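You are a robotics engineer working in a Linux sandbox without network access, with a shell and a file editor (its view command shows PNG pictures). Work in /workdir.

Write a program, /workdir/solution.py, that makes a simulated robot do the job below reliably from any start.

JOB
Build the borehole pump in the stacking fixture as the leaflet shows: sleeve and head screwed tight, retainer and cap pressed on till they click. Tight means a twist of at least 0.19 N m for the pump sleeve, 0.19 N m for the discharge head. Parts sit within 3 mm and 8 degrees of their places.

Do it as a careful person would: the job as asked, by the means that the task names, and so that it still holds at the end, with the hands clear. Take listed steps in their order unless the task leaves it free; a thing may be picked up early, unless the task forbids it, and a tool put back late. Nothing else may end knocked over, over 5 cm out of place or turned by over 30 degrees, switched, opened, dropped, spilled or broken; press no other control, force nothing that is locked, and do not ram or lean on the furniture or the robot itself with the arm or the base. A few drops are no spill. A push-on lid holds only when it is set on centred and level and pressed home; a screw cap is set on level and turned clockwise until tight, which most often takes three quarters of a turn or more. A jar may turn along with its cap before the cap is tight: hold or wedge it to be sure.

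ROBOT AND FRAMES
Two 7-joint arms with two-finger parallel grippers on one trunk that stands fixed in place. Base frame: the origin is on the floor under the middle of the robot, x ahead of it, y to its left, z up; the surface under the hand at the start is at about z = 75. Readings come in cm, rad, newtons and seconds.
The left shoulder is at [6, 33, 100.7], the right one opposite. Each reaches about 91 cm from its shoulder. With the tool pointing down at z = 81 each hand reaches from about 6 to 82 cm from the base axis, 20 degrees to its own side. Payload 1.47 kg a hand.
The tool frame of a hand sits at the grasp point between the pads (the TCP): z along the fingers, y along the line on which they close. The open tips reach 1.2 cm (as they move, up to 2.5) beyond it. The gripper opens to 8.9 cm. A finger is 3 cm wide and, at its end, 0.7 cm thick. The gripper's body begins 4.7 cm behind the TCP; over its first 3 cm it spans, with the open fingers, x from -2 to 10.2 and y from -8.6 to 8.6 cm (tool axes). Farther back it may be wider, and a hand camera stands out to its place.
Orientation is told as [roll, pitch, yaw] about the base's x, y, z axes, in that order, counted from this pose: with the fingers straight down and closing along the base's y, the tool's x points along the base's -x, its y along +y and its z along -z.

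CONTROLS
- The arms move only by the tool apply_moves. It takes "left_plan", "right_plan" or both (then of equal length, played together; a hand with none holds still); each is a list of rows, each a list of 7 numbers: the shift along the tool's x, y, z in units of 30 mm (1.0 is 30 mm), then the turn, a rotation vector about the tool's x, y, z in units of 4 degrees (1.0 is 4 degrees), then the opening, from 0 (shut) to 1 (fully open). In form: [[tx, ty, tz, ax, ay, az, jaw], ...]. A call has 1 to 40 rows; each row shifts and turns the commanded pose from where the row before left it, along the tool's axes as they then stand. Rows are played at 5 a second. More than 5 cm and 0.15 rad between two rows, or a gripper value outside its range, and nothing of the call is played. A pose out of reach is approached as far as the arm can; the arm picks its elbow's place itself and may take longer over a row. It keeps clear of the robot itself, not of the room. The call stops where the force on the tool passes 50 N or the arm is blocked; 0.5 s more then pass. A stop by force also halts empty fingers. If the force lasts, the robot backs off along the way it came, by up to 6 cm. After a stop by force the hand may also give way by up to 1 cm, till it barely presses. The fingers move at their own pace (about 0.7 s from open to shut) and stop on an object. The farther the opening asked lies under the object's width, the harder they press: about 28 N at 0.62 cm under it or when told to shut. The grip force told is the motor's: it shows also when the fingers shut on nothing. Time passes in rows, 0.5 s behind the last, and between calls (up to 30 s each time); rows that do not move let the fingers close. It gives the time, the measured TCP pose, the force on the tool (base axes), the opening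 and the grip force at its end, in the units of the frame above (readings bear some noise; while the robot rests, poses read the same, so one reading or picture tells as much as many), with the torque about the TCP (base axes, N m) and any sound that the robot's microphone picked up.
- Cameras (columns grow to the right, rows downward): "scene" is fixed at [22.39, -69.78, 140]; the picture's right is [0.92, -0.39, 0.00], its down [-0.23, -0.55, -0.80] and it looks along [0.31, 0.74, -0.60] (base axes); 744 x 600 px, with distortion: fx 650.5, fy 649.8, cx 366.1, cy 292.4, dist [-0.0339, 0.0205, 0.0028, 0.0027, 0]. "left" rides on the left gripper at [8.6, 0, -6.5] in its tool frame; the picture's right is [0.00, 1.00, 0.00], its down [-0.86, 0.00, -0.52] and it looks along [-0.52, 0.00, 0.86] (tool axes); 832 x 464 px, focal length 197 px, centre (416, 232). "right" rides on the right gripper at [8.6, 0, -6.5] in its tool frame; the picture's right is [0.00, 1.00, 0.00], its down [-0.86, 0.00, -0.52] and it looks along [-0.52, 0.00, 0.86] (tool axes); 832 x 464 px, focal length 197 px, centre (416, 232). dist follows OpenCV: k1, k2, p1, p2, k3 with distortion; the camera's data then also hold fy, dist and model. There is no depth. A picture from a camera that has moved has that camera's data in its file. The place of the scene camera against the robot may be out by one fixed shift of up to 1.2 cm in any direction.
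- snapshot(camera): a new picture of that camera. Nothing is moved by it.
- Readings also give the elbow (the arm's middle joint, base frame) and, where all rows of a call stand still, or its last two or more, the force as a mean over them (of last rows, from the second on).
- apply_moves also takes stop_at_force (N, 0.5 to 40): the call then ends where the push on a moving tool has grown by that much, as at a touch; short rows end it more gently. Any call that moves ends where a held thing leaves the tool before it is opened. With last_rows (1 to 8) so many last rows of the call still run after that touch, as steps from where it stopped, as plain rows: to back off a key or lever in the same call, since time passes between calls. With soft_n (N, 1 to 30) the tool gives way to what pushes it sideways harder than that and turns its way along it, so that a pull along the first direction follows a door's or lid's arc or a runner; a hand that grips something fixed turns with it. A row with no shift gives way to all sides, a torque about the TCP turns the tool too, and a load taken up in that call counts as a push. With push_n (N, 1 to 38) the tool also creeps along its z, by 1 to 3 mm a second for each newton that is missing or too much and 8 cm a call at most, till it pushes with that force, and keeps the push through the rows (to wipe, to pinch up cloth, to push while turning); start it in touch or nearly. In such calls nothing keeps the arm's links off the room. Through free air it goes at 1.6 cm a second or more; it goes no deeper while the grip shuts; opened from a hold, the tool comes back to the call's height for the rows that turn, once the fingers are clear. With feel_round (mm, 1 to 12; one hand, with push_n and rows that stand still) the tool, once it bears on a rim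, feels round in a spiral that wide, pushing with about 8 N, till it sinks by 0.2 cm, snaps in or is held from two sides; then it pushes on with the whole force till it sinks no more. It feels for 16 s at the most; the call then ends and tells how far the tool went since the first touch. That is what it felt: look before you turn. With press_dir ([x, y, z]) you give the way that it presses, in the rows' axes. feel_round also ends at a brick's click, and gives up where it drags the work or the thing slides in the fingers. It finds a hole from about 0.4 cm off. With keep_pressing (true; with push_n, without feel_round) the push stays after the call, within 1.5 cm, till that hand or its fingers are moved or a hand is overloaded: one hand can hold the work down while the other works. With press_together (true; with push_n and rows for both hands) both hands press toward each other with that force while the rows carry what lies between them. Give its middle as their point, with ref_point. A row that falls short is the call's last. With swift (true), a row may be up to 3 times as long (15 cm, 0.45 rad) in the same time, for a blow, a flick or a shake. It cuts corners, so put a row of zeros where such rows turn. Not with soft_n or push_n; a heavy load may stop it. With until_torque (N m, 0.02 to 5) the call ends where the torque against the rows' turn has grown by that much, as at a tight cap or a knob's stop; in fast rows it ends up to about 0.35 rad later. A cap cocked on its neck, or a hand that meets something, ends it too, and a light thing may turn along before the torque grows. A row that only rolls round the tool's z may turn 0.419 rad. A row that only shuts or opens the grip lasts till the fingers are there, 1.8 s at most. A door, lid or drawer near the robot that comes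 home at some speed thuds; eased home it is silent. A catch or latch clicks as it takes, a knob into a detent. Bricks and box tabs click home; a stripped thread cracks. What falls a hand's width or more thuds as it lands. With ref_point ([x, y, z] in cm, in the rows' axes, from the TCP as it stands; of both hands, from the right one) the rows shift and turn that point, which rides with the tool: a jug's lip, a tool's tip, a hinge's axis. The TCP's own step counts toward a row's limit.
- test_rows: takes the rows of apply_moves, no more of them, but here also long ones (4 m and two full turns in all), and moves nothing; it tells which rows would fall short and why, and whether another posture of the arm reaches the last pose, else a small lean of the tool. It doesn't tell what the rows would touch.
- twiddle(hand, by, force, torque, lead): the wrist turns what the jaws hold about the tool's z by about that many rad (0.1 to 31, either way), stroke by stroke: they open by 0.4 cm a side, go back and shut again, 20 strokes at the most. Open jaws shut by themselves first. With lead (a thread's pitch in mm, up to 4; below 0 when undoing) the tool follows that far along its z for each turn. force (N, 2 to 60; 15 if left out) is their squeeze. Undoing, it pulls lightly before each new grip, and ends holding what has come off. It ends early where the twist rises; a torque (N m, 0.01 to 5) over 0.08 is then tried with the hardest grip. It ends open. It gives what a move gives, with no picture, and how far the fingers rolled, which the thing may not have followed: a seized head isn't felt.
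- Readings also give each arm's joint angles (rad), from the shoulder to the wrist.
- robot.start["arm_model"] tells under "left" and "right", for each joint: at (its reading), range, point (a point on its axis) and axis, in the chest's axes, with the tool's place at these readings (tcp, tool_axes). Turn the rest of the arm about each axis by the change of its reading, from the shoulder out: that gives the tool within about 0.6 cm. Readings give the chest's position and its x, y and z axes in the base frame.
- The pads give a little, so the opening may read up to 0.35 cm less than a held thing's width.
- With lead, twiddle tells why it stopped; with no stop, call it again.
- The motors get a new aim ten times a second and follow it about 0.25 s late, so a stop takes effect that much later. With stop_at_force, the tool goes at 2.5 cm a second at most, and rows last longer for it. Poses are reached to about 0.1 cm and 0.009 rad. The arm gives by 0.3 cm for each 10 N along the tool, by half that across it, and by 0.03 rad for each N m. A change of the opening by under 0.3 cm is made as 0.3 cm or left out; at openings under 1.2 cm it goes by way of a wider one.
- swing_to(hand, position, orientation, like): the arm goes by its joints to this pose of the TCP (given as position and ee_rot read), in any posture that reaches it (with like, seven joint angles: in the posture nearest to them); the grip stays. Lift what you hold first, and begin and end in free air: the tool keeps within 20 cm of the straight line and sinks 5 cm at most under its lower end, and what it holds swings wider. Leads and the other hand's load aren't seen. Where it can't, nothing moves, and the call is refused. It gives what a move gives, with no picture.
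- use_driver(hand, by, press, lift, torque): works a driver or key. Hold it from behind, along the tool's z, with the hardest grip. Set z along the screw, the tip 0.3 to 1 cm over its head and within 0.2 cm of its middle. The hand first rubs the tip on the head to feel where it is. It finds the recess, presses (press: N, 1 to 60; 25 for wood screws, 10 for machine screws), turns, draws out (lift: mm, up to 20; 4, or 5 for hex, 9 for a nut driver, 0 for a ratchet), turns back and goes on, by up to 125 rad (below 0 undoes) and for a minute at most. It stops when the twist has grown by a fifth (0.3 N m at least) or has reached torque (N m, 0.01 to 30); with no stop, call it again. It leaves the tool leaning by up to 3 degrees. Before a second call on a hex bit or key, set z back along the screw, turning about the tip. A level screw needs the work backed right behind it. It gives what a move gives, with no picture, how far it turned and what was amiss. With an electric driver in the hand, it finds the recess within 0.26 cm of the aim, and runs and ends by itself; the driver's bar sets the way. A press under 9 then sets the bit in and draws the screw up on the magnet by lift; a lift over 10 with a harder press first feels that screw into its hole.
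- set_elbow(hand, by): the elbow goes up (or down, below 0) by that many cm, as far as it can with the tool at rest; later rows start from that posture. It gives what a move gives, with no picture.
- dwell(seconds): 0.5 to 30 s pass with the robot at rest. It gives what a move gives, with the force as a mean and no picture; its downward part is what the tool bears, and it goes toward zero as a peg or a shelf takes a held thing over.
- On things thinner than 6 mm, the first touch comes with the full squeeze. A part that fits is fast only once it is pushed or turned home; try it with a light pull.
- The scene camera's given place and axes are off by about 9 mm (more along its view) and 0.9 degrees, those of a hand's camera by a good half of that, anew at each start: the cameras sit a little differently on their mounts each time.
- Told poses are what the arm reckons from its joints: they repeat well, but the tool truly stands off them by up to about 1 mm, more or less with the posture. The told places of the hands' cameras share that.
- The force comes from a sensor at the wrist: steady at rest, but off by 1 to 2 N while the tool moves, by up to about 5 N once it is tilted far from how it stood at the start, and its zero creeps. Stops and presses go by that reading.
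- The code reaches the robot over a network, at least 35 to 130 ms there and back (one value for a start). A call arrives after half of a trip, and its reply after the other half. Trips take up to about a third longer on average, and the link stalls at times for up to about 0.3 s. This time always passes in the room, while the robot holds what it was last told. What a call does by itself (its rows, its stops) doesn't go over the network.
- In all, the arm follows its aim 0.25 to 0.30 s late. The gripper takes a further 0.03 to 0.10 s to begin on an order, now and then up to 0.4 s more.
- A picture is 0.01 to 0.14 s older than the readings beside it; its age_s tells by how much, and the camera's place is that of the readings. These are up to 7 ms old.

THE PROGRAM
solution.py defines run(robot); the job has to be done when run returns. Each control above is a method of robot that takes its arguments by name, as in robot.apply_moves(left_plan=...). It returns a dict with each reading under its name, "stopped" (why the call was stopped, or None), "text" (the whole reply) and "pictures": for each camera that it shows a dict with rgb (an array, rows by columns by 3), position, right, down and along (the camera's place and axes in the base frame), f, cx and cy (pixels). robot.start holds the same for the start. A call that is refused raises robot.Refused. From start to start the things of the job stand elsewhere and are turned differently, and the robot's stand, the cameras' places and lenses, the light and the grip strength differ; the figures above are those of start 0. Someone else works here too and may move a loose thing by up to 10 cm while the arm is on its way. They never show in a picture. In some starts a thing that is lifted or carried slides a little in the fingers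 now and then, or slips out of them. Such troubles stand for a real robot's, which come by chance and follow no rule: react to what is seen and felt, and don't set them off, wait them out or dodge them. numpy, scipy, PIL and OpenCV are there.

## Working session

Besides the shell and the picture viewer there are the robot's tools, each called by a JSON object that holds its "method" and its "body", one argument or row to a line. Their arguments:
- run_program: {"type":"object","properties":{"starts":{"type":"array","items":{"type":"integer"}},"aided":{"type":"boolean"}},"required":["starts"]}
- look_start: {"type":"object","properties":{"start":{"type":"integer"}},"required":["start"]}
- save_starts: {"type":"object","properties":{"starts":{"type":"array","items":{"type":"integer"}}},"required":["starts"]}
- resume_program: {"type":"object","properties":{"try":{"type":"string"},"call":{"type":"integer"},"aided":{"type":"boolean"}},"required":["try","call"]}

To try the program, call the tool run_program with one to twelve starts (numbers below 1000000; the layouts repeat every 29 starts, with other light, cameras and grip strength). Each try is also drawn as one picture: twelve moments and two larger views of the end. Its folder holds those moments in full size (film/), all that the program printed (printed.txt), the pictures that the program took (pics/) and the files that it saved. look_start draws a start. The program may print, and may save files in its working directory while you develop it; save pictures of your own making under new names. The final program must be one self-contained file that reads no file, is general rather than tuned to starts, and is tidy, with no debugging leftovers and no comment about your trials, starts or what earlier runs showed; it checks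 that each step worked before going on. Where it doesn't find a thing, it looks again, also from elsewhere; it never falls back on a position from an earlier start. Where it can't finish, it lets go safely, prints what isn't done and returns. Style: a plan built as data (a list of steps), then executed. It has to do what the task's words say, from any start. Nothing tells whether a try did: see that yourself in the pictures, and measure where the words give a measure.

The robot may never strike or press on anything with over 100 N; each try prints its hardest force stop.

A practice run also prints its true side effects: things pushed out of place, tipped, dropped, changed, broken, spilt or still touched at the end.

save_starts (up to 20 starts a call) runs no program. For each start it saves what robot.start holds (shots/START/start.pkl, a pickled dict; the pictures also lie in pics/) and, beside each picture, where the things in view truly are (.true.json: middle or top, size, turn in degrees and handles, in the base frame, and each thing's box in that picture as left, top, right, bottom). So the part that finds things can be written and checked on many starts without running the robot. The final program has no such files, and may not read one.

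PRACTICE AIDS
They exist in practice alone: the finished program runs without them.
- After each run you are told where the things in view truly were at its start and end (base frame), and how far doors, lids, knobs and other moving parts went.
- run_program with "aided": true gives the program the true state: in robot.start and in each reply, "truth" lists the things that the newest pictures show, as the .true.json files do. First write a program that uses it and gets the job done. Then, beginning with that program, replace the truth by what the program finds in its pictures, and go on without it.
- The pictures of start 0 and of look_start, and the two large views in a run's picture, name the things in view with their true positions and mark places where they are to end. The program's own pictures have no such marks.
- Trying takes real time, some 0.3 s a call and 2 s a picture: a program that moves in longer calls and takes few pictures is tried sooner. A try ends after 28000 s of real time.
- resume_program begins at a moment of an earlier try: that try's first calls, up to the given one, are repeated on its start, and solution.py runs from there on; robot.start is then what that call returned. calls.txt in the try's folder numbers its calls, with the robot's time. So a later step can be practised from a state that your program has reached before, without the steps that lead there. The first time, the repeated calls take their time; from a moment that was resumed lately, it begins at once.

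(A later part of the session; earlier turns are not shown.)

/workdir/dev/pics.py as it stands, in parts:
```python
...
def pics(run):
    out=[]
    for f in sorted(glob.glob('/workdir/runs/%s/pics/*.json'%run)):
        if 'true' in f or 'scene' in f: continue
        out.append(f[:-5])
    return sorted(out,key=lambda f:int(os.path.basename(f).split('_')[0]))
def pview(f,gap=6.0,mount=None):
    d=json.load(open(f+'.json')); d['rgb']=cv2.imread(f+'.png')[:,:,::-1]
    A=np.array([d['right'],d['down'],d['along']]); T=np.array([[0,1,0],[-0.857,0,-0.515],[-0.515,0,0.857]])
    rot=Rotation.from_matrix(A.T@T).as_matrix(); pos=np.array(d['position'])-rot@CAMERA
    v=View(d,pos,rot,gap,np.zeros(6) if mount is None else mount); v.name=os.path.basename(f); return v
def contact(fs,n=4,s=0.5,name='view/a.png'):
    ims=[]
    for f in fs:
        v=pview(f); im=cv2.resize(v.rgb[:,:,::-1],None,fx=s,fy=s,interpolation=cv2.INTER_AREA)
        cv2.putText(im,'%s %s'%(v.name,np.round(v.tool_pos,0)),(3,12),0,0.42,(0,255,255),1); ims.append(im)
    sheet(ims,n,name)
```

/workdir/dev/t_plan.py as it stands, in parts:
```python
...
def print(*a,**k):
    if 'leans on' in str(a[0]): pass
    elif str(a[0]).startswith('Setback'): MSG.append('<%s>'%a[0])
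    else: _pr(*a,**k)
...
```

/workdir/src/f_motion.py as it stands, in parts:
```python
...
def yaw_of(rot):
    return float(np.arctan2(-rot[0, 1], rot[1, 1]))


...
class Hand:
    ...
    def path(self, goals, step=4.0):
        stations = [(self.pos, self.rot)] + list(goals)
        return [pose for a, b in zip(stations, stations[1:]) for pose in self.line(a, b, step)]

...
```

View /workdir/runs/030_start142/film.png

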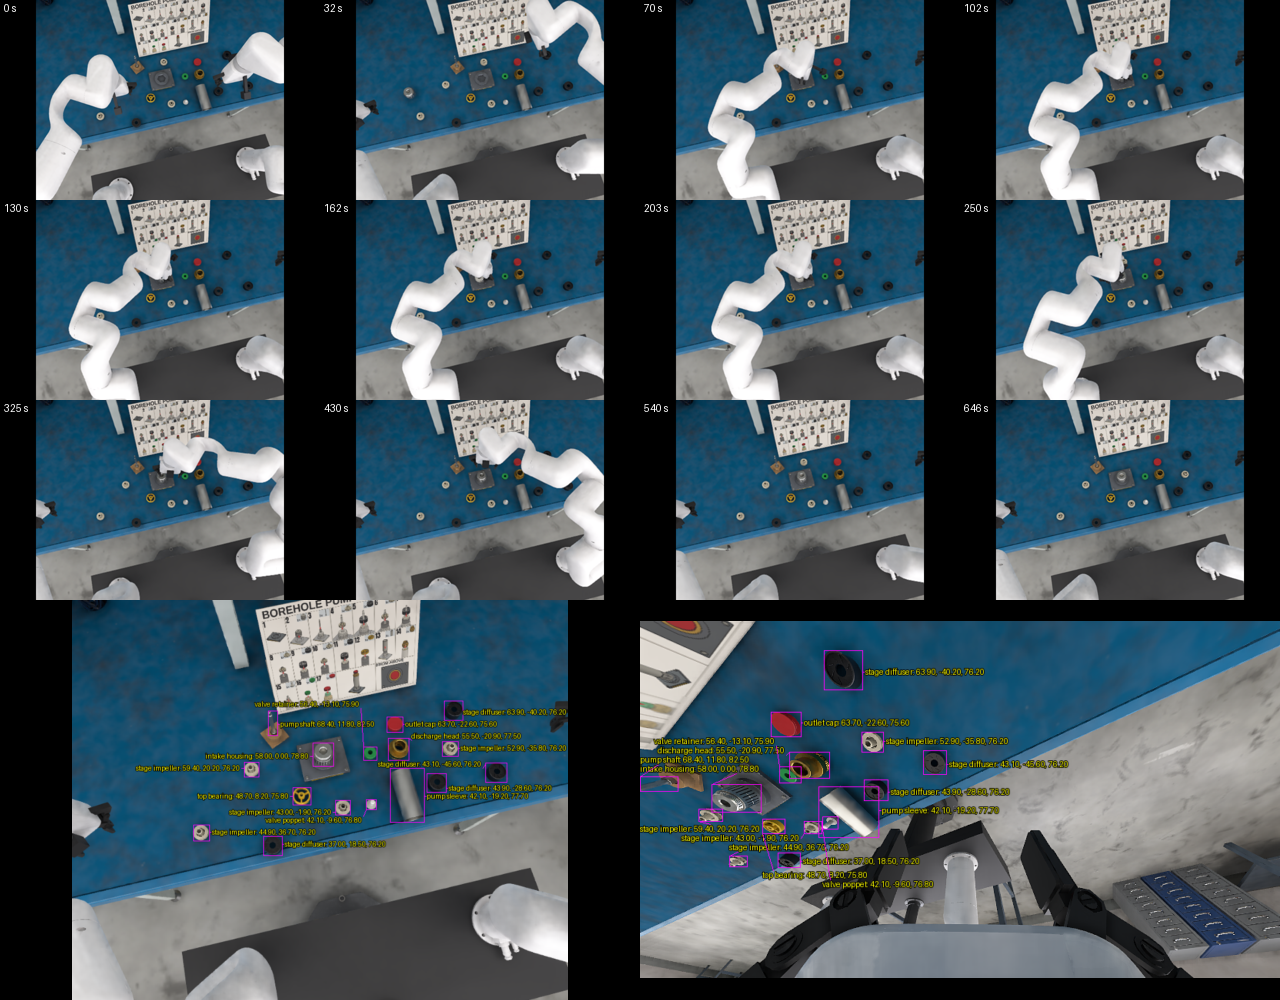

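```bash
cd /workdir; ls runs/030_start142 runs/030_start142/pics | head -120; cut -c1-220 runs/030_start142/calls.txt | head -120
```

```text
runs/030_start142:
calls.txt
film
film.png
pics
printed.txt
solution.py

runs/030_start142/pics:
000_left.json
000_left.png
000_right.json
000_right.png
000_scene.json
000_scene.png
008_left.json
008_left.png
010_left.json
010_left.png
016_right.json
016_right.png
018_right.json
018_right.png
021_right.json
021_right.png
023_right.json
023_right.png
026_right.json
026_right.png
030_left.json
030_left.png
033_left.json
033_left.png
036_left.json
036_left.png
039_left.json
039_left.png
041_left.json
041_left.png
045_left.json
045_left.png
048_left.json
048_left.png
051_left.json
051_left.png
058_left.json
058_left.png
089_left.json
089_left.png
122_left.json
122_left.png
155_left.json
155_left.png
190_left.json
190_left.png
192_left.json
192_left.png
195_left.json
195_left.png
198_right.json
198_right.png
201_right.json
201_right.png
205_left.json
205_left.png
208_left.json
208_left.png
210_left.json
210_left.png
213_right.json
213_right.png
216_right.json
216_right.png
218_right.json
218_right.png
220_right.json
220_right.png
222_right.json
222_right.png
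225_right.json
225_right.png
227_right.json
227_right.png
232_left.json
232_left.png
234_left.json
234_left.png
236_left.json
236_left.png
239_left.json
239_left.png
241_left.json
241_left.png
244_right.json
244_right.png
249_right.json
249_right.png
251_right.json
251_right.png
255_left.json
255_left.png
257_left.json
257_left.png
259_left.json
259_left.png
263_right.json
263_right.png
265_right.json
265_right.png
268_left.json
268_left.png
270_left.json
270_left.png
273_left.json
273_left.png
277_right.json
277_right.png
279_right.json
279_right.png
281_right.json
1 1.3 s apply_moves
2 2.5 s apply_moves
3 10.1 s apply_moves
4 11.8 s swing_to
5 18.6 s apply_moves
6 18.7 s snapshot
7 22.3 s apply_moves
8 22.4 s snapshot
9 26.9 s apply_moves
10 29.0 s swing_to
11 32.1 s apply_moves
12 32.1 s snapshot
13 35.8 s apply_moves
14 35.8 s snapshot
15 46.1 s apply_moves
16 46.2 s snapshot
17 49.7 s apply_moves
18 49.7 s snapshot
19 55.3 s apply_moves
20 55.4 s snapshot
21 61.9 s apply_moves
22 66.0 s apply_moves
23 66.0 s snapshot
24 69.6 s apply_moves
25 69.6 s snapshot
26 75.2 s apply_moves
27 75.2 s snapshot
28 81.2 s apply_moves
29 81.3 s snapshot
30 84.0 s apply_moves
31 84.0 s snapshot
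32 85.1 s apply_moves
33 88.1 s apply_moves
34 88.3 s snapshot
35 90.0 s apply_moves
36 91.8 s apply_moves
37 91.9 s snapshot
38 96.1 s apply_moves
39 96.2 s snapshot
40 98.8 s apply_moves
41 100.0 s apply_moves
42 101.0 s apply_moves
43 102.0 s apply_moves
44 104.2 s apply_moves
45 104.2 s snapshot
46 105.8 s apply_moves
47 106.8 s apply_moves
48 107.7 s apply_moves
49 108.7 s apply_moves
50 110.9 s apply_moves
51 111.7 s apply_moves
52 112.7 s apply_moves
53 113.7 s apply_moves
54 115.6 s apply_moves
55 116.4 s apply_moves
56 117.4 s apply_moves
57 118.3 s apply_moves
58 119.3 s apply_moves
59 121.4 s apply_moves
60 122.2 s apply_moves
61 123.2 s apply_moves
62 124.9 s apply_moves
63 125.7 s apply_moves
64 126.7 s apply_moves
65 127.7 s apply_moves
66 129.8 s apply_moves
67 130.6 s apply_moves
68 131.6 s apply_moves
69 132.6 s apply_moves
70 133.6 s apply_moves
71 135.3 s apply_moves
72 135.4 s snapshot
73 136.9 s apply_moves
74 137.9 s apply_moves
75 138.9 s apply_moves
76 139.9 s apply_moves
77 141.8 s apply_moves
78 142.6 s apply_moves
79 143.6 s apply_moves
80 144.6 s apply_moves
81 145.6 s apply_moves
82 147.7 s apply_moves
83 148.6 s apply_moves
84 149.6 s apply_moves
85 150.6 s apply_moves
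86 152.8 s apply_moves
87 153.6 s apply_moves
88 154.6 s apply_moves
89 155.6 s apply_moves
90 156.6 s apply_moves
91 158.7 s apply_moves
92 159.5 s apply_moves
93 160.5 s apply_moves
94 161.5 s apply_moves
95 162.5 s apply_moves
96 164.4 s apply_moves
97 165.2 s apply_moves
98 166.2 s apply_moves
99 167.2 s apply_moves
100 169.3 s apply_moves
101 169.4 s snapshot
102 170.8 s apply_moves
103 171.8 s apply_moves
104 172.8 s apply_moves
105 173.8 s apply_moves
106 175.7 s apply_moves
107 176.6 s apply_moves
108 177.6 s apply_moves
109 178.6 s apply_moves
110 179.5 s apply_moves
111 181.6 s apply_moves
112 182.4 s apply_moves
113 183.4 s apply_moves
114 184.4 s apply_moves
115 186.2 s apply_moves
116 187.0 s apply_moves
117 188.0 s apply_moves
118 189.0 s apply_moves
119 191.1 s apply_moves
120 191.9 s apply_moves
```

```bash
cd /workdir && cat src/k_builder.py
```

```text
# ---------------------------------------------------------------- building

SIXTH = np.pi / 3


class WayIn:
    """Weighs where the way in lies, as a change of x, y and spin, from the touches that did not find it."""

    def __init__(self, around, key, centred):
        shifts = [0.0] if centred else np.arange(-0.51, 0.52, 0.03)
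        spins = np.radians(np.arange(-30, 30, 1.5)) if key else [0.0]
        grid = np.stack(np.meshgrid(shifts, shifts, spins, indexing="ij"), -1)
        self.prior = (1 + (grid[..., :2] ** 2).sum(-1) / 0.14 ** 2) ** -2 / (1 + (grid[..., 2] * key / 0.08) ** 2)
        self.guesses, self.key, self.centred = grid + around, key, centred
        self.misfits, self.heights = [], []

    def misfit(self, place):
        off = self.guesses - place
        return np.hypot(off[..., 0], off[..., 1]) * (not self.centred) + self.key * np.abs(wrap(off[..., 2], SIXTH))

    def note(self, aimed, touched, height):
        self.misfits.append(self.misfit(touched))
        self.heights.append(height)
        self.prior = self.prior * (0.03 + ramp(np.minimum(self.misfit(aimed), self.misfits[-1]), 0.03, 0.11))

    def best(self):
        """The likeliest place. On a chamfer, a touch is the deeper the nearer it is to the way in."""
        misfits, heights = np.array(self.misfits), np.reshape(self.heights, (-1, 1, 1, 1))
        agreement = 0.0
        for slope in (0, 1, 2):
            floors = heights - slope * np.minimum(misfits, 0.25)
            agreement = agreement + np.prod(1 / (1 + ((floors - floors.mean(0)) / 0.08) ** 2), 0)
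        weights = ndimage.gaussian_filter(self.prior * agreement, 1.0, mode="nearest")
        return self.guesses[np.unravel_index(weights.argmax(), weights.shape)]


class Builder(Handler):
    """Carries out the steps of the plan."""

    def fetch(self, step):
        """Takes up a part so that it can go to its seat; if need be it first stands it up or in a better place."""
        for _ in range(9):
            parts = self.seek(step.kind)
            if step.gauge and parts[0].upright and not self.bench.sleeve_proved:
                self.prove_sleeve(step.gauge)
                continue
            choice = self.choose_for(step, parts)
            if choice:
                self.pick(step, *choice)
                return choice[0]
            if not (self.restand(step, parts) or self.clear_around(parts[0])):
                break
        raise Trouble("the %s cannot be taken hold of" % step.kind)

    def clear_around(self, part):
        """Moves away the nearest of the loose parts that hem this one in. Returns whether there was one to move."""
        gaps = {other: cdist(other.surface(), part.surface()).min() for other in self.bench.loose
                if other is not part and not self.bench.in_block(other)}
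        near = [other for other in sorted(gaps, key=gaps.get) if gaps[other] < 7]
        return any(self.restand(STEP_OF[other.kind], [other]) for other in near)

    def prove_sleeve(self, gauge):
        """Rests the head in the standing sleeve: how deep it sinks tells which end is up."""
        hand = self.fetch(gauge)
        home = self.bench.on_floor(hand.origin.spot) if hand.origin.spot[2] < BENCH_Z + 1.5 else None
        self.insert(hand, gauge)
        height = self.height_of_load(hand)
        hand.move(hand.pos + 3 * UP, step=0.3)
        over = height - self.set_down(hand, home) - gauge.seat
        if 0.1 < abs(over) < 0.45 and self.bench.parts(gauge.onto):
            sleeve = self.bench.parts(gauge.onto)[0]
            sleeve.become(sleeve if over > 0 else sleeve.reversed())
            self.bench.sleeve_proved = True

    def height_of_load(self, hand):
        self.check_load(hand, self.look(hand))
        return hand.held().pos[2] - BENCH_Z

    def sight_mouth(self, hand, step, view):
        """Where the axis of the part that takes the held one passes the height of entry."""
        if step.on_bench:
            self.confirm(self.bench.parts(step.onto)[0], view, blockers=[hand.held()])
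        axis = self.base(hand, step)
        if not step.on_bench and step.onto != "shaft":
            built = self.bench.last(step.onto)
            target, blockers = Part(built.kind, np.r_[axis[:2], built.pos[2]], built.rot), self.bench.blockers(built)
            fitted, support = fit(target, [view], (0.1, 0.1, 0.05, 0, 0, 0), 4, blockers + [hand.held()])
            if support < 0.22 and Sighting(view, target, blockers + [hand.held()]).share > 0.3:
                raise Trouble("the %s is no longer in its place" % step.onto)
            axis = fitted.pos if support > 0.6 else axis
        return np.r_[axis[:2], BENCH_Z + step.entry]

    def bring(self, hand, foot, spin, within=0.04):
        """Moves the held part upright to a place, till the measured pose bears that out."""
        hand.move(*pose_for(hand.load, foot, spin), step=1.0, rest=1)
        for _ in range(2):
            miss = foot - hand.held().pos
            if np.linalg.norm(miss[:2]) < within:
                break
            hand.move(hand.pos + miss, rest=1)

    def line_up(self, hand, step):
        """Brings the held part over its seat. Returns its spin and the place where it is to enter."""
        base, spins = self.base(hand, step), self.key_angle + SIXTH * np.arange(6) if step.key else SPINS
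        spin = self.placing(hand, hand.load, base + step.seat * UP, step.entry + 2 - step.seat, spins)
        if spin is None:
            raise Setback("the %s cannot be brought to its seat as it is held" % step.kind)
        pos, rot = pose_for(hand.load, base + (step.entry + 1.6) * UP, spin)
        obstacles = self.obstacles(hand)
        asides = [pos + shift * heading(yaw_of(rot)) for shift in (3.5, 2.0)]
        self.travel(hand, next((aside for aside in asides if hand.reaches(aside, rot, obstacles)
                                and headroom(aside, rot, hand.boxes(), obstacles) > 0.8), pos), rot)
        view = self.look(hand)
        self.check_load(hand, view)
        mouth = self.sight_mouth(hand, step, view)
        pos, rot = pose_for(hand.load, mouth + 1.6 * UP, spin)
        hand.play(hand.path([(np.r_[hand.pos[:2], pos[2]], hand.rot), (pos, rot)], 1.5))
        self.bring(hand, mouth + 0.5 * UP, spin)
        return spin, mouth

    def lower(self, hand, stations):
        """Lowers the held part through (foot, step) stations till it touches. Returns the foot's height."""
        offset, poses, start = hand.pos - hand.held().pos, [], (hand.pos, hand.rot)
        for foot, step in stations:
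            if foot[2] + offset[2] < start[0][2]:
                poses += hand.line(start, (foot + offset, hand.rot), step)
                start = poses[-1]
        hand.play(poses, stop_at_force=6)
        return hand.held().pos[2] - BENCH_Z

    def insert(self, hand, step):
        """Lowers the held part onto its seat, feeling for the way in where it is held up."""
        spin, mouth = self.line_up(hand, step)
        seat, change, way = np.r_[mouth[:2], BENCH_Z + step.seat], np.zeros(3), None
        narrow = mouth - min(2.2 if step.onto == "shaft" else 0.8, step.entry - step.seat) * UP
        stations = [(narrow, 0.14), (seat + 0.8 * UP, 0.45), (seat - (step.slack + 0.6) * UP, 0.12)]
        for touch in range(24):
            height = self.lower(hand, [(foot + np.r_[change[:2], 0], pace) for foot, pace in stations])
            believed = hand.held().pos
            if abs(height - step.seat) > step.slack and touch % 6 == 0:
                height = self.height_of_load(hand)
            guided = step.onto == "shaft" and height < step.seat + 1.3 and touch > 7
            if guided or height < step.seat + step.slack:
                break
            if np.linalg.norm(hand.held().pos - believed) < 0.12:
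                if way is None or height < min(way.heights) - 0.45:
                    at_key = abs(height - step.entry + 1.6 * (step.onto == "shaft")) < 0.6
                    way = WayIn(change, step.key * at_key, at_key and step.kind == "impeller")
                way.note(change, np.r_[(hand.held().pos - mouth)[:2], change[2]], height)
                change = way.best()
            hand.move(hand.pos + 0.4 * UP)
            self.bring(hand, np.r_[mouth[:2] + change[:2], BENCH_Z + height + 0.4], spin + change[2], 0.06)
        if not guided and abs(height - step.seat) > step.slack + 0.25 * (height < step.seat):
            hand.move(np.r_[(hand.pos + mouth - hand.held().pos)[:2], hand.pos[2]])
            hand.move(hand.pos + (step.entry + 1.5 - height) * UP, step=1.0)
            raise Setback("the %s does not come to rest on its seat" % step.kind)
        if step.kind == "shaft" or step.key:
            self.key_angle = spin + change[2]

    def leave(self, hand):
        """Lets the held part go on the stack and lifts the fingers clear. Returns the part."""
        part = hand.held()
        self.let_go(hand, max(self.bench.top(), part.top) + 1.5)
        return part

    def release(self, hand, step):
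        """Lets the part go and checks that it sits on its seat."""
        part, seated = self.leave(hand), Part(step.kind, self.axis[hand] + step.seat * UP)
        views = [self.look(hand)]
        fitted, support = fit(seated, views, (0.15, 0.15, 0.1, 0.01, 0.01, 0), 5, self.bench.blockers())
        if not borne_out(fitted, support, views) or fitted.pos[2] > seated.pos[2] + 0.3:
            hand.lost = part
            raise Setback("the %s needs a second look" % step.kind)

    def screw(self, hand, step):
        """Turns the part clockwise till the twist shows it to be tight, and checks that it has gone its turns."""
        part, rolled, tight = hand.held(), 0.0, False
        hand.load = None
        while not tight and rolled < 2 * THREAD:
            angle, stopped = hand.twiddle(24, torque=0.3)
            rolled, tight = rolled + max(angle, 1.0), "torque asked" in stopped
        if tight and rolled < 0.7 * THREAD:
            hand.twiddle(-rolled - 1)
        self.let_go(hand, part.top + 1.5)
        if not tight or rolled < 0.7 * THREAD:
            hand.lost = part
            raise Setback("the %s has not taken its thread" % step.kind)

    def click(self, hand, step):
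        """Presses the part home with the shut fingertips till it is heard to snap in."""
        part = self.leave(hand)
        hand.grip(0)
        over = np.r_[part.middle[:2], part.top + tip_reach(0) + 0.3]
        for force in (28, 36):
            if "snap" not in hand.heard:
                hand.move(over, step=0.5, rest=1)
                hand.press(force)
        hand.move(over + 1.5 * UP, step=0.5)
        if "snap" not in hand.heard:
            hand.lost = part
            raise Setback("the %s has not clicked home" % step.kind)

    def sight_stem(self, hand, step):
        """Where the axis of the stack passes the tip of the seated part's stem, and how far off it the tip stands."""
        built, height = self.bench.last(step.onto), self.bench.last(step.kind).top
        views = self.glance(hand, np.r_[self.axis[hand][:2], height], np.pi, 1.3, -0.2, (13, 16, 19), 1.6)
        if not views:
            raise Setback("the %s cannot be looked at" % step.kind)
        around = Part(built.kind, np.r_[self.axis[hand][:2], built.pos[2]])
        middle = np.r_[fit(around, views, (0.1, 0.1, 0.05, 0, 0, 0), 4)[0].pos[:2], height]
        return middle, fit(Part("stem tip", middle), views, (0.6, 0.6, 0, 0, 0, 0), 14)[0].pos - middle

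    def straighten(self, step):
        """Checks that a seated part stands straight. If it leans, the fingers pinch its stem to the middle."""
        width, fixed = KINDS[step.kind].width, self.bench.fixed
        pos = self.bench.fixture.pos + (step.entry + 0.2 + tip_reach(width)) * UP
        hand = max(self.active, self.other(self.active),
                   key=lambda hand: hand.reaches(pos, attitude(hand.chain.bearing(pos) + np.pi), fixed, 0.23))
        middle, off = self.sight_stem(hand, step)
        if np.linalg.norm(off) < 0.2:
            return
        hand.opening, pos[:2] = width + 3, middle[:2]
        rots = [attitude(np.arctan2(off[1], off[0]) + side * np.pi / 2 + aside)
                for aside in (0, 0.35, -0.35, 0.7, -0.7) for side in (1, -1)]
        if self.look_from(hand, ((pos + 2 * UP, rot) for rot in rots if hand.reaches(pos, rot, fixed))):
            hand.move(hand.pos + pos + 2 * UP - hand.at)
            if not hand.move(hand.pos - 2 * UP, step=0.3, rest=1, stop_at_force=6):
                hand.grip(0)
            self.let_go(hand, middle[2] + 1.5)
        raise Setback("the %s leans on its seat" % step.kind)

    def find_on_seat(self, hand, step):
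        """The step's part where it stands on or over its seat, or None."""
        base, blockers = self.base(hand, step), self.bench.blockers() + [self.bench.fixture]
        ghost = Part(step.kind, base + min(step.entry, step.seat + 2) * UP)
        views = [self.look(hand)] + self.glances(hand, ghost, 0.8)
        fits = [fit(Part(step.kind, base + height * UP), views, (0.15, 0.15, 0.2, 0.04, 0.04, 0), 3, blockers)
                for height in np.arange(step.seat - step.sinks, step.entry + 0.3, 0.45)]
        part, support = max(fits, key=lambda one: evidence(one[0], views, blockers))
        return part if borne_out(part, support, views) else None

    def recover(self, hand):
        """Finds out where a part has got to that has left the fingers. Returns whether its step is done."""
        lost, step = hand.lost, hand.errand
        hand.opening = lost.size.radius * 2 + 1
        self.let_go(hand, max(lost.top + 1.5, BENCH_Z + lost.size.height + 3))
        part = None
        if np.linalg.norm(lost.pos - hand.origin.pos) < 4.5:
            part, support = self.bench.sight(hand.origin, [self.look(hand)])
            part = part if support > 0.6 else None
        seated = False
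        if part is None and step.kind == lost.kind and (not step.on_bench or self.bench.parts(step.onto)) \
                and np.linalg.norm((lost.pos - self.base(hand, step))[:2]) < 4.5:
            part = self.find_on_seat(hand, step)
            seated = part is not None and step.finish == "release" and not step.on_bench \
                and part.pos[2] < BENCH_Z + step.seat + 0.35
        hand.lost = None
        if part is None:
            self.bench.loose.append(lost)
            self.bench.forget(lost, dropped=True)
        elif not seated:
            self.bench.loose.append(part)
        return seated

    def make_room(self):
        """Before the stack grows, finds all the parts and moves away those that it would hem in."""
        for kind in sorted(set(self.missing())):
            self.scour(kind)
        bench = self.bench
        for part in [part for part in bench.loose if part.kind not in ("housing", "shaft")]:
            step, distance = STEP_OF[part.kind], np.linalg.norm((part.middle - bench.fixture.pos)[:2])
            if part in bench.loose and distance < (19 if part.lying else 15):
                bench.built = [Part(done.kind, bench.fixture.pos + done.seat * UP) for done in PLAN[:PLAN.index(step)]]
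                hemmed = part.lying or not self.handy(part, step)
                bench.built = []
                if hemmed:
                    self.restand(step, [part])

    def build(self, step):
        """One attempt at a step, after clearing up what the attempt before has left."""
        if self.active.lost is not None and self.recover(self.active):
            return
        if self.active.load is not None:
            self.set_down(self.active)
        if not self.bench.built:
            self.make_room()
        hand = self.fetch(step)
        hand.heard = ""
        self.insert(hand, step)
        getattr(self, step.finish)(hand, step)

    def persist(self, attempts, action, *arguments):
        """Makes attempts at an action till it has worked. Returns whether it has."""
        for _ in range(attempts):
            try:
                action(*arguments)
                return True
            except (Setback, self.robot.Refused) as setback:
                print("Setback: %s." % setback)
        return False

    def carry_out(self, step):
        if not self.persist(12, self.build, step):
            raise Trouble("the %s could not be fitted" % step.kind)
        self.bench.built.append(Part(step.kind, self.bench.fixture.pos + (step.seat - step.sinks) * UP))
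        if step.wobbles:
            self.persist(5, self.straighten, step)

    def stand_clear(self):
        """Puts down what is still held, and takes the hand away from the work."""
        if self.active.load is not None:
            self.set_down(self.active)
        self.active.opening = FULL_GAP
        self.park(self.active)


def run(robot):
    builder, done = Builder(robot), 0
    try:
        if not builder.persist(3, builder.survey):
            raise Trouble("the bench could not be looked over")
        for step in PLAN:
            builder.carry_out(step)
            done += 1
        print("The pump is built.")
    except Exception as trouble:
        print("Stopped: %s. Not fitted: %s." % (trouble, ", ".join(step.kind for step in PLAN[done:])))
    if not builder.persist(4, builder.stand_clear):
        print("The %s hand could not be taken away from the work." % builder.active.name)
```

```bash
cd /workdir && cat dev/pics.py; sed -n 120,260p runs/030_start142/calls.txt | grep -n -i "snapshot\|swing" | head -40; cat runs/030_start142/pics/051_left.json | head -c 900
```

```text
# views of a run without log: tool pose from the camera's data
exec(open('/workdir/dev/load.py').read())
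def pics(run):
    out=[]
    for f in sorted(glob.glob('/workdir/runs/%s/pics/*.json'%run)):
        if 'true' in f or 'scene' in f: continue
        out.append(f[:-5])
    return sorted(out,key=lambda f:int(os.path.basename(f).split('_')[0]))
def pview(f,gap=6.0,mount=None):
    d=json.load(open(f+'.json')); d['rgb']=cv2.imread(f+'.png')[:,:,::-1]
    A=np.array([d['right'],d['down'],d['along']]); T=np.array([[0,1,0],[-0.857,0,-0.515],[-0.515,0,0.857]])
    rot=Rotation.from_matrix(A.T@T).as_matrix(); pos=np.array(d['position'])-rot@CAMERA
    v=View(d,pos,rot,gap,np.zeros(6) if mount is None else mount); v.name=os.path.basename(f); return v
def contact(fs,n=4,s=0.5,name='view/a.png'):
    ims=[]
    for f in fs:
        v=pview(f); im=cv2.resize(v.rgb[:,:,::-1],None,fx=s,fy=s,interpolation=cv2.INTER_AREA)
        cv2.putText(im,'%s %s'%(v.name,np.round(v.tool_pos,0)),(3,12),0,0.42,(0,255,255),1); ims.append(im)
    sheet(ims,n,name)
11:130 202.9 s snapshot
43:162 241.4 s snapshot
45:164 246.5 s snapshot
47:166 250.4 s snapshot
50:169 261.0 s snapshot
52:171 265.0 s snapshot
54:173 273.9 s swing_to
56:175 277.6 s snapshot
58:177 284.1 s snapshot
60:179 288.0 s snapshot
63:182 298.9 s snapshot
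65:184 302.9 s snapshot
67:186 309.3 s snapshot
69:188 314.7 s snapshot
71:190 318.7 s snapshot
73:192 325.4 s snapshot
75:194 329.4 s snapshot
77:196 339.6 s swing_to
79:198 342.9 s snapshot
81:200 348.3 s snapshot
83:202 354.2 s snapshot
85:204 362.6 s snapshot
87:206 366.7 s snapshot
90:209 376.5 s snapshot
94:213 387.1 s snapshot
96:215 392.7 s snapshot
99:218 409.6 s snapshot
101:220 414.8 s snapshot
103:222 418.8 s snapshot
106:225 429.7 s snapshot
108:227 433.6 s snapshot
111:230 444.3 s snapshot
113:232 450.8 s snapshot
115:234 454.8 s snapshot
117:236 463.1 s swing_to
119:238 467.2 s snapshot
121:240 471.2 s snapshot
123:242 477.3 s snapshot
125:244 482.7 s snapshot
127:246 486.7 s snapshot
{"position": [61.1, -4.12, 89.58], "right": [-0.8213, -0.5706, 0.0017], "down": [-0.487, 0.7025, 0.5191], "along": [-0.2974, 0.4255, -0.8548], "f": 197.3, "cx": 416.0, "cy": 232.0, "age_s": 0.094}
```

```bash
cd /workdir && cat src/j_handler.py
```

```text
# ---------------------------------------------------------------- picking up and setting down

RELEASES = (0.79, 0.58, -1.05, 1.05, -0.79, -1.3, 1.3, -1.57, 1.57)    # leans of the tool when it has turned a part
QUARTER = np.radians(92)                                               # the most that one grasp turns a part
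CROSSWISE = (-1.3, -1.57, 1.3, -1.05, 1.05, 1.57, 0.79)                # leans that take a lying shaft to its seat


def pose_for(load, spot, spin, tilt=0.0):
    """The tool's pose that holds its load over a spot, upright or tilted so that the tool leans less."""
    rot = turn(spin * UP) @ load.rot.T
    rot = rot @ turn([0, np.sign(lean_of(rot)) * tilt, 0])
    held = Part(load.kind, rot @ load.pos, rot @ load.rot)
    short = held.spot[2] + 0.15 - lowest(np.zeros(3), rot, hand_boxes(held.width)[len(HAND_BODY):])
    return spot - held.spot + max(short, 0) * (spot[2] < BENCH_Z + 0.5) * UP, rot


def squared(load):
    """A load as the pads set it: with its axis midway between them."""
    axis = load.rot[:, 2]
    rot = turn(np.cross(axis, axis * [1, 0, 1])) @ load.rot
    return Part(load.kind, load.pos * [1, 0, 1], rot)


def release_tilt(load):
    """The least tilt at which the hand can let its load go on the bench, so that it rights itself or lies."""
    rights = 0.75 * np.arctan2(load.size.outline[0, 0], load.size.height / 2)
    for tilt in [*np.arange(0, rights, 0.05), *np.radians(load.size.rests[1:])]:
        if lowest(*pose_for(load, BENCH_Z * UP, 0.0, tilt), HAND_BODY) > BENCH_Z + 0.45:
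            return tilt
    return np.pi


def righting(part):
    """The tilt to which one grasp can bring a part, and the leans against its axis that do so."""
    goal = max(0.0, part.tilt - QUARTER)
    goal = np.pi / 2 if goal > 1.1 else goal
    return goal, Step.leans if part.upright else [np.sign(lean) * (goal + abs(lean)) for lean in RELEASES]


class Handler(Scout):
    """Takes parts up and stands them down."""

    def base(self, hand, step):
        """The place on the bench over which a step is done."""
        if not step.on_bench:
            return self.axis[hand]
        if not self.bench.parts(step.onto):
            raise Setback("the %s has been moved" % step.onto)
        return self.bench.parts(step.onto)[0].pos

    def placing(self, hand, load, spot, rise, spins=SPINS, tilt=0.0):
        """The best spin with which the hand can lower its load onto a spot from this height, or None."""
        around, stack = self.bench.surroundings(), self.bench.stack()
        fingers = hand_boxes((load.size.width if tilt == 0 and load.rot[2, 2] < -0.7 else load.size.band[0]) + 2)
        in_fixture = np.linalg.norm((spot - self.bench.fixture.pos)[:2]) < 2
        boxes, cramped = np.vstack([fingers, load.boxes()]) if tilt else fingers, None
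        poses = {spin: pose_for(load, spot, spin, tilt) for spin in spins}
        for spin in sorted(spins, key=lambda spin: abs(hand.chain.twist(*poses[spin]) - np.pi)):
            pos, rot = poses[spin]
            if all(hand.reaches(pos + up * UP, rot, around) for up in (rise, 0)):
                room = min(headroom(pos, rot, boxes, around),
                           4 * headroom(pos, rot, HAND_BODY if in_fixture else boxes, stack))
                if room > 1.2:
                    return spin
                if room > 0.4 and cramped is None:
                    cramped = spin
        return cramped

    def choose(self, parts, leans, serves, ease=0.2):
        """The best hand, part and grip for a grasp that serves its purpose, or None."""
        options, verdicts = [], {}
        for part in parts:
            for rank, lean in enumerate(leans):
                for grip in part.grips(lean):
                    pos, rot = part.grasp(*grip)
                    if rot[2, 2] > -0.2 or lowest(pos, rot, HAND_BODY) < BENCH_Z + 0.45:
                        continue
                    for hand in self.hands:
                        across = max(0.0, hand.chain.side * (self.bench.fixture.pos[1] - pos[1]))
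                        failed = sum(np.linalg.norm(rotvec_of(rot.T @ old)) < 0.5 for old in part.tried)
                        cost = 2 * rank + 3 * grip[2] + across / 6 + abs(hand.chain.twist(pos, rot) - np.pi) \
                            + (hand is not self.active) + 3 * failed
                        options.append((cost, hand, part, grip, pos, rot))
        options.sort(key=lambda option: option[0])
        obstacles = {part: self.bench.obstacles(part) for part in parts}
        for margin in (1.2, 0.6, 0.1):
            for _, hand, part, grip, pos, rot in options:
                if verdicts.get((hand, grip[1:])) is False \
                        or headroom(pos, rot, hand_boxes(part.width + 2), obstacles[part]) < margin \
                        or not all(hand.reaches(pos + up * UP, rot, obstacles[part], ease) for up in (0, 8)):
                    continue
                verdicts[hand, grip[1:]] = serves(hand, Part(part.kind, (part.pos - pos) @ rot, rot.T @ part.rot))
                if verdicts[hand, grip[1:]]:
                    return hand, part, grip
        return None

    def choose_for(self, step, parts, ease=0.2):
        """The best grasp that takes one of these parts straight to its seat, or None."""
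        def serves(hand, load):
            seat = self.base(hand, step) + step.seat * UP
            return self.placing(hand, load, seat, step.entry + 2 - step.seat) is not None

        return self.choose([part for part in parts if part.upright], step.leans, serves, ease) \
            or self.choose([part for part in parts if part.lying and part.kind == "shaft"], CROSSWISE, serves, ease)

    def handy(self, part, step, ease=0.23):
        """Whether a part could be taken from where it rests with reach to spare, for its step or to be stood up."""
        if part.upright or part.kind == "shaft":
            return self.choose_for(step, [part], ease) is not None
        tilt, leans = righting(part)
        return self.choose([part], leans, lambda hand, load: release_tilt(load) < tilt + 0.1, ease) is not None

    def free_spots(self, hand, load, step, home=None):
        """Clear places of the bench where the hand can let its load go, the handy ones first: (spot, spin, tilt)."""
        middle, obstacles, tilt = self.bench.fixture.pos, self.bench.obstacles(), release_tilt(load)
        spots = middle + box_corners(np.arange(-17, 12, 2.0), np.arange(-44, 45, 2.0), [0])
        low = obstacles[obstacles[:, 2] < BENCH_Z + 22][::2, :2]
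        rooms = np.array([np.linalg.norm(low - spot[:2], axis=1).min() for spot in spots])
        costs = np.linalg.norm(spots - middle - [-6, hand.chain.side * 18, 0], axis=1) - 4 * np.minimum(rooms, 11)
        best, awkward = [home] * (home is not None), []
        for index in np.argsort(costs):
            if len(best) < 50 and rooms[index] > load.size.radius + 2 \
                    and all(np.linalg.norm(spots[index] - spot) > 4.5 for spot in best + self.bench.shunned):
                best.append(spots[index])
        for spot in best:
            for spins in [SPINS] if tilt == 0 else sorted(SPINS.reshape(-1, 3), key=lambda spins: abs(
                    hand.chain.twist(*pose_for(load, spot, spins[1], tilt)) - np.pi)):
                spin = self.placing(hand, load, spot, 8, spins, tilt)
                if spin is not None:
                    held = Part(load.kind, spot, pose_for(load, spot, spin, tilt)[1] @ load.rot)
                    if self.handy(Part.resting(load.kind, spot, tilt, held.yaw), step):
                        yield spot, spin, tilt
                    else:
                        awkward.append((spot, spin, tilt))
        yield from awkward

    def foot_key(self, hand, part):
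        """How far the housing's frame has to be turned for x to face a flat of its foot."""
        target = part.pos + 0.6 * UP
        views = self.glance(hand, target, np.pi, 0.52, 0.45, (20,), 2.0) \
            or self.glance(hand, target, np.pi, 0.6, 0.35, (27,), 2.0)
        for view in views:
            self.confirm(part, view)
        return foot_angle(part, views)

    def pick(self, step, hand, part, grip):
        """Takes up a part, looking at it again from above and from between the fingers."""
        self.use(hand)
        key = self.foot_key(hand, part) if part.kind == "housing" and part.upright else 0.0
        hand.opening = min(part.width + 2, FULL_GAP)
        pos, rot = part.grasp(*grip)
        part.tried.append(rot)
        rise = (max(BENCH_Z + 6.5, part.top + 1.5) - lowest(pos, rot, hand_boxes(part.width))) * UP
        self.travel(hand, pos + rise, rot)
        self.confirm(part, self.look(hand))
        pos, rot = part.grasp(*grip)
        try:
            if hand.move(pos + rise, rot) or hand.move(pos, step=0.5, rest=1, stop_at_force=8):
                raise Setback("the fingers met something on their way down to the %s" % part.kind)
            view = self.look(hand)
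            self.confirm(part, view, 4)
            if part.kind == "impeller" and part.upright:
                key = bore_angle(part, view)
            self.close(hand, part)
        except Setback:
            hand.grip(part.width + 2)
            hand.move(hand.pos + rise)
            if len(part.tried) > 1 and part in self.bench.loose:
                self.bench.forget(part, dropped=True)
            raise
        if part.kind == "shaft":
            key = np.arctan2(*(hand.at_rot[:, 1] @ part.rot)[1::-1])
        self.bench.loose.remove(part)
        hand.hold(part.moved(np.r_[0, 0, 0, key * part.rot[:, 2]]))
        hand.load, hand.load_gap, hand.origin, hand.errand = squared(hand.load), hand.gap, part, step
        on_stack = np.linalg.norm((part.pos - self.bench.fixture.pos)[:2]) < 2
        hand.move(hand.pos + max(2.5 + part.size.play, on_stack * (self.bench.top() + 1 - part.pos[2])) * UP, step=1.0)
        if part.upright and part.size.play > 2:
            self.check_load(hand, self.look(hand), 0.7)

    def close(self, hand, part):
        """Shuts the fingers, on the shaft onto two flats, and checks their gap."""
        hand.grip(0)
        if part.kind == "shaft" and part.upright and 0.06 < hand.gap - part.width < 0.4:
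            hand.grip(part.width + 1)
            hand.move(hand.pos, turn(0.35 * UP) @ hand.rot)
            hand.grip(0)
        if abs(hand.gap - part.width) > 0.35:
            raise Setback("the fingers did not close on the %s" % part.kind)

    def check_load(self, hand, view, least=0.0):
        """Takes from a view how the part sits in the fingers, if it has shifted by at least so much."""
        held, blockers = hand.held(), [self.bench.fixture] + self.bench.blockers()
        frame = dict(axes=hand.at_rot, pivot=hand.at + hand.at_rot[:, 2])
        firm, loose = (0.12, 0.06, 0.1, 0.004, 0.02, 0.004), (0.5, 0.06, 0.5, 0.004, 0.15, 0.004)
        slid = max((Part(held.kind, held.pos - drop * UP, held.rot) for drop in np.arange(0.45, held.size.play, 0.3)),
                   key=lambda guess: evidence(guess, [view], blockers))
        cases = (held, firm, 3, 0.0), (slid, firm, 3, 0.12), (held, loose, 14, 0.27)
        fits = [(*fit(guess, [view], spreads, reach, blockers, **frame), doubt)
                for guess, spreads, reach, doubt in cases]
        fitted = max(fits, key=lambda one: one[1] - one[2])[0]
        if np.linalg.norm(fitted.pos - held.pos) >= least:
            hand.hold(fitted)

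    def let_go(self, hand, clear):
        """Opens the fingers and lifts them to a height."""
        hand.load = None
        hand.grip(max(hand.gap + 1.6, hand.opening))
        hand.move(hand.pos + max(0.5, clear - lowest(hand.pos, hand.rot, hand.boxes())) * UP, step=1.5, rest=1)

    def set_down(self, hand, home=None):
        """Lets the held part go on a clear place of the bench, as upright as the grasp allows.

        Returns the height at which it seemed to be when it touched down.
        """
        step = STEP_OF[hand.load.kind] if hand.errand.on_bench else hand.errand
        for place in islice(self.free_spots(hand, hand.load, step, home), 12):
            pos, rot = pose_for(hand.load, *place)
            views = self.look_from(hand, [(pos + 4 * UP, rot)])
            if views:
                break
        else:
            raise Setback("there is no place to put the %s" % hand.load.kind)
        self.check_load(hand, views[0])
        pos, rot = pose_for(hand.load, *place)
        spare = lowest(pos, rot, hand_boxes(hand.gap)) - BENCH_Z - 0.1
        hand.move(pos + 1.0 * UP, rot, step=1.0, rest=1)
        hand.move(pos - np.clip(spare, 0, 0.8) * UP, step=0.12, stop_at_force=5)
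        held, tilt = hand.held(), place[2]
        stays = tilt == 0 or (held.lying and held.size.height > 4 * held.size.radius)
        part = Part.resting(held.kind, self.bench.on_floor(held.spot), tilt * stays, held.yaw)
        self.let_go(hand, part.top + 1.5)
        self.bench.loose.append(part)
        if not stays:
            self.bench.forget(part, dropped=True)
        return held.spot[2] - part.spot[2]

    def restand(self, step, parts):
        """Stands one of these parts on a clear place, turned toward upright. Returns whether there was a way."""
        for part in sorted(parts, key=lambda part: part.tilt):
            self.bench.shunned += [part.spot] * part.upright
            either_end = part.kind == "sleeve" and part.lying and not self.bench.sleeve_proved
            for tilt, leans in (righting(part), (part.tilt, [part.tilt + lean for lean in Step.leans])):
                choice = self.choose([part] + [part.reversed()] * either_end, leans, lambda hand, load:
                                     release_tilt(load) < tilt + 0.1 and any(self.free_spots(hand, load, step)))
                if choice:
                    hand, chosen, grip = choice
                    part.become(chosen)
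                    self.pick(step, hand, part, grip)
                    self.set_down(hand)
                    return True
        return False
```

```bash
cd /workdir && cat > /tmp/a.py <<'E'
exec(open('/workdir/dev/pics.py').read())
fs=[f for f in pics('030_start142') if 36<=int(os.path.basename(f).split('_')[0])<=195]
print([os.path.basename(f) for f in fs])
contact(fs,3,0.6)
for f in fs:
    v=pview(f); print(v.name,np.round(v.tool_pos,2),np.round(v.tool_rot[:,2],3), round(np.degrees(yaw_of(v.tool_rot)),1))
E
python3 /tmp/a.py
```

```text
['036_left', '039_left', '041_left', '045_left', '048_left', '051_left', '058_left', '089_left', '122_left', '155_left', '190_left', '192_left', '195_left']
036_left [58.7   1.07 84.9 ] [-0.189 -0.231 -0.954] -128.8
039_left [65.11 41.28 83.47] [-0.434 -0.058 -0.899] -172.1
041_left [58.07 40.23 84.22] [-0.003 -0.003 -1.   ] -164.8
045_left [58.27 40.22 79.19] [-0.003 -0.004 -1.   ] -164.8
048_left [58.25 40.21 84.25] [-0.004 -0.005 -1.   ] -164.9
051_left [56.17  2.96 83.12] [-0.004  0.003 -1.   ] 124.8
058_left [58.01  0.2  81.26] [-0.002 -0.005 -1.   ] 124.8
089_left [58.22  0.16 81.32] [-0.004 -0.005 -1.   ] 123.5
122_left [58.07  0.18 81.48] [-0.023  0.02  -1.   ] 123.4
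155_left [58.2   0.09 81.53] [-0.015  0.012 -1.   ] 125.2
190_left [ 48.34   9.24 103.24] [ 0.294  0.003 -0.956] 179.8
192_left [55.23  3.03 86.08] [-0.002  0.001 -1.   ] 101.5
195_left [56.22  4.71 86.07] [-0.006 -0.001 -1.   ] -161.5
```

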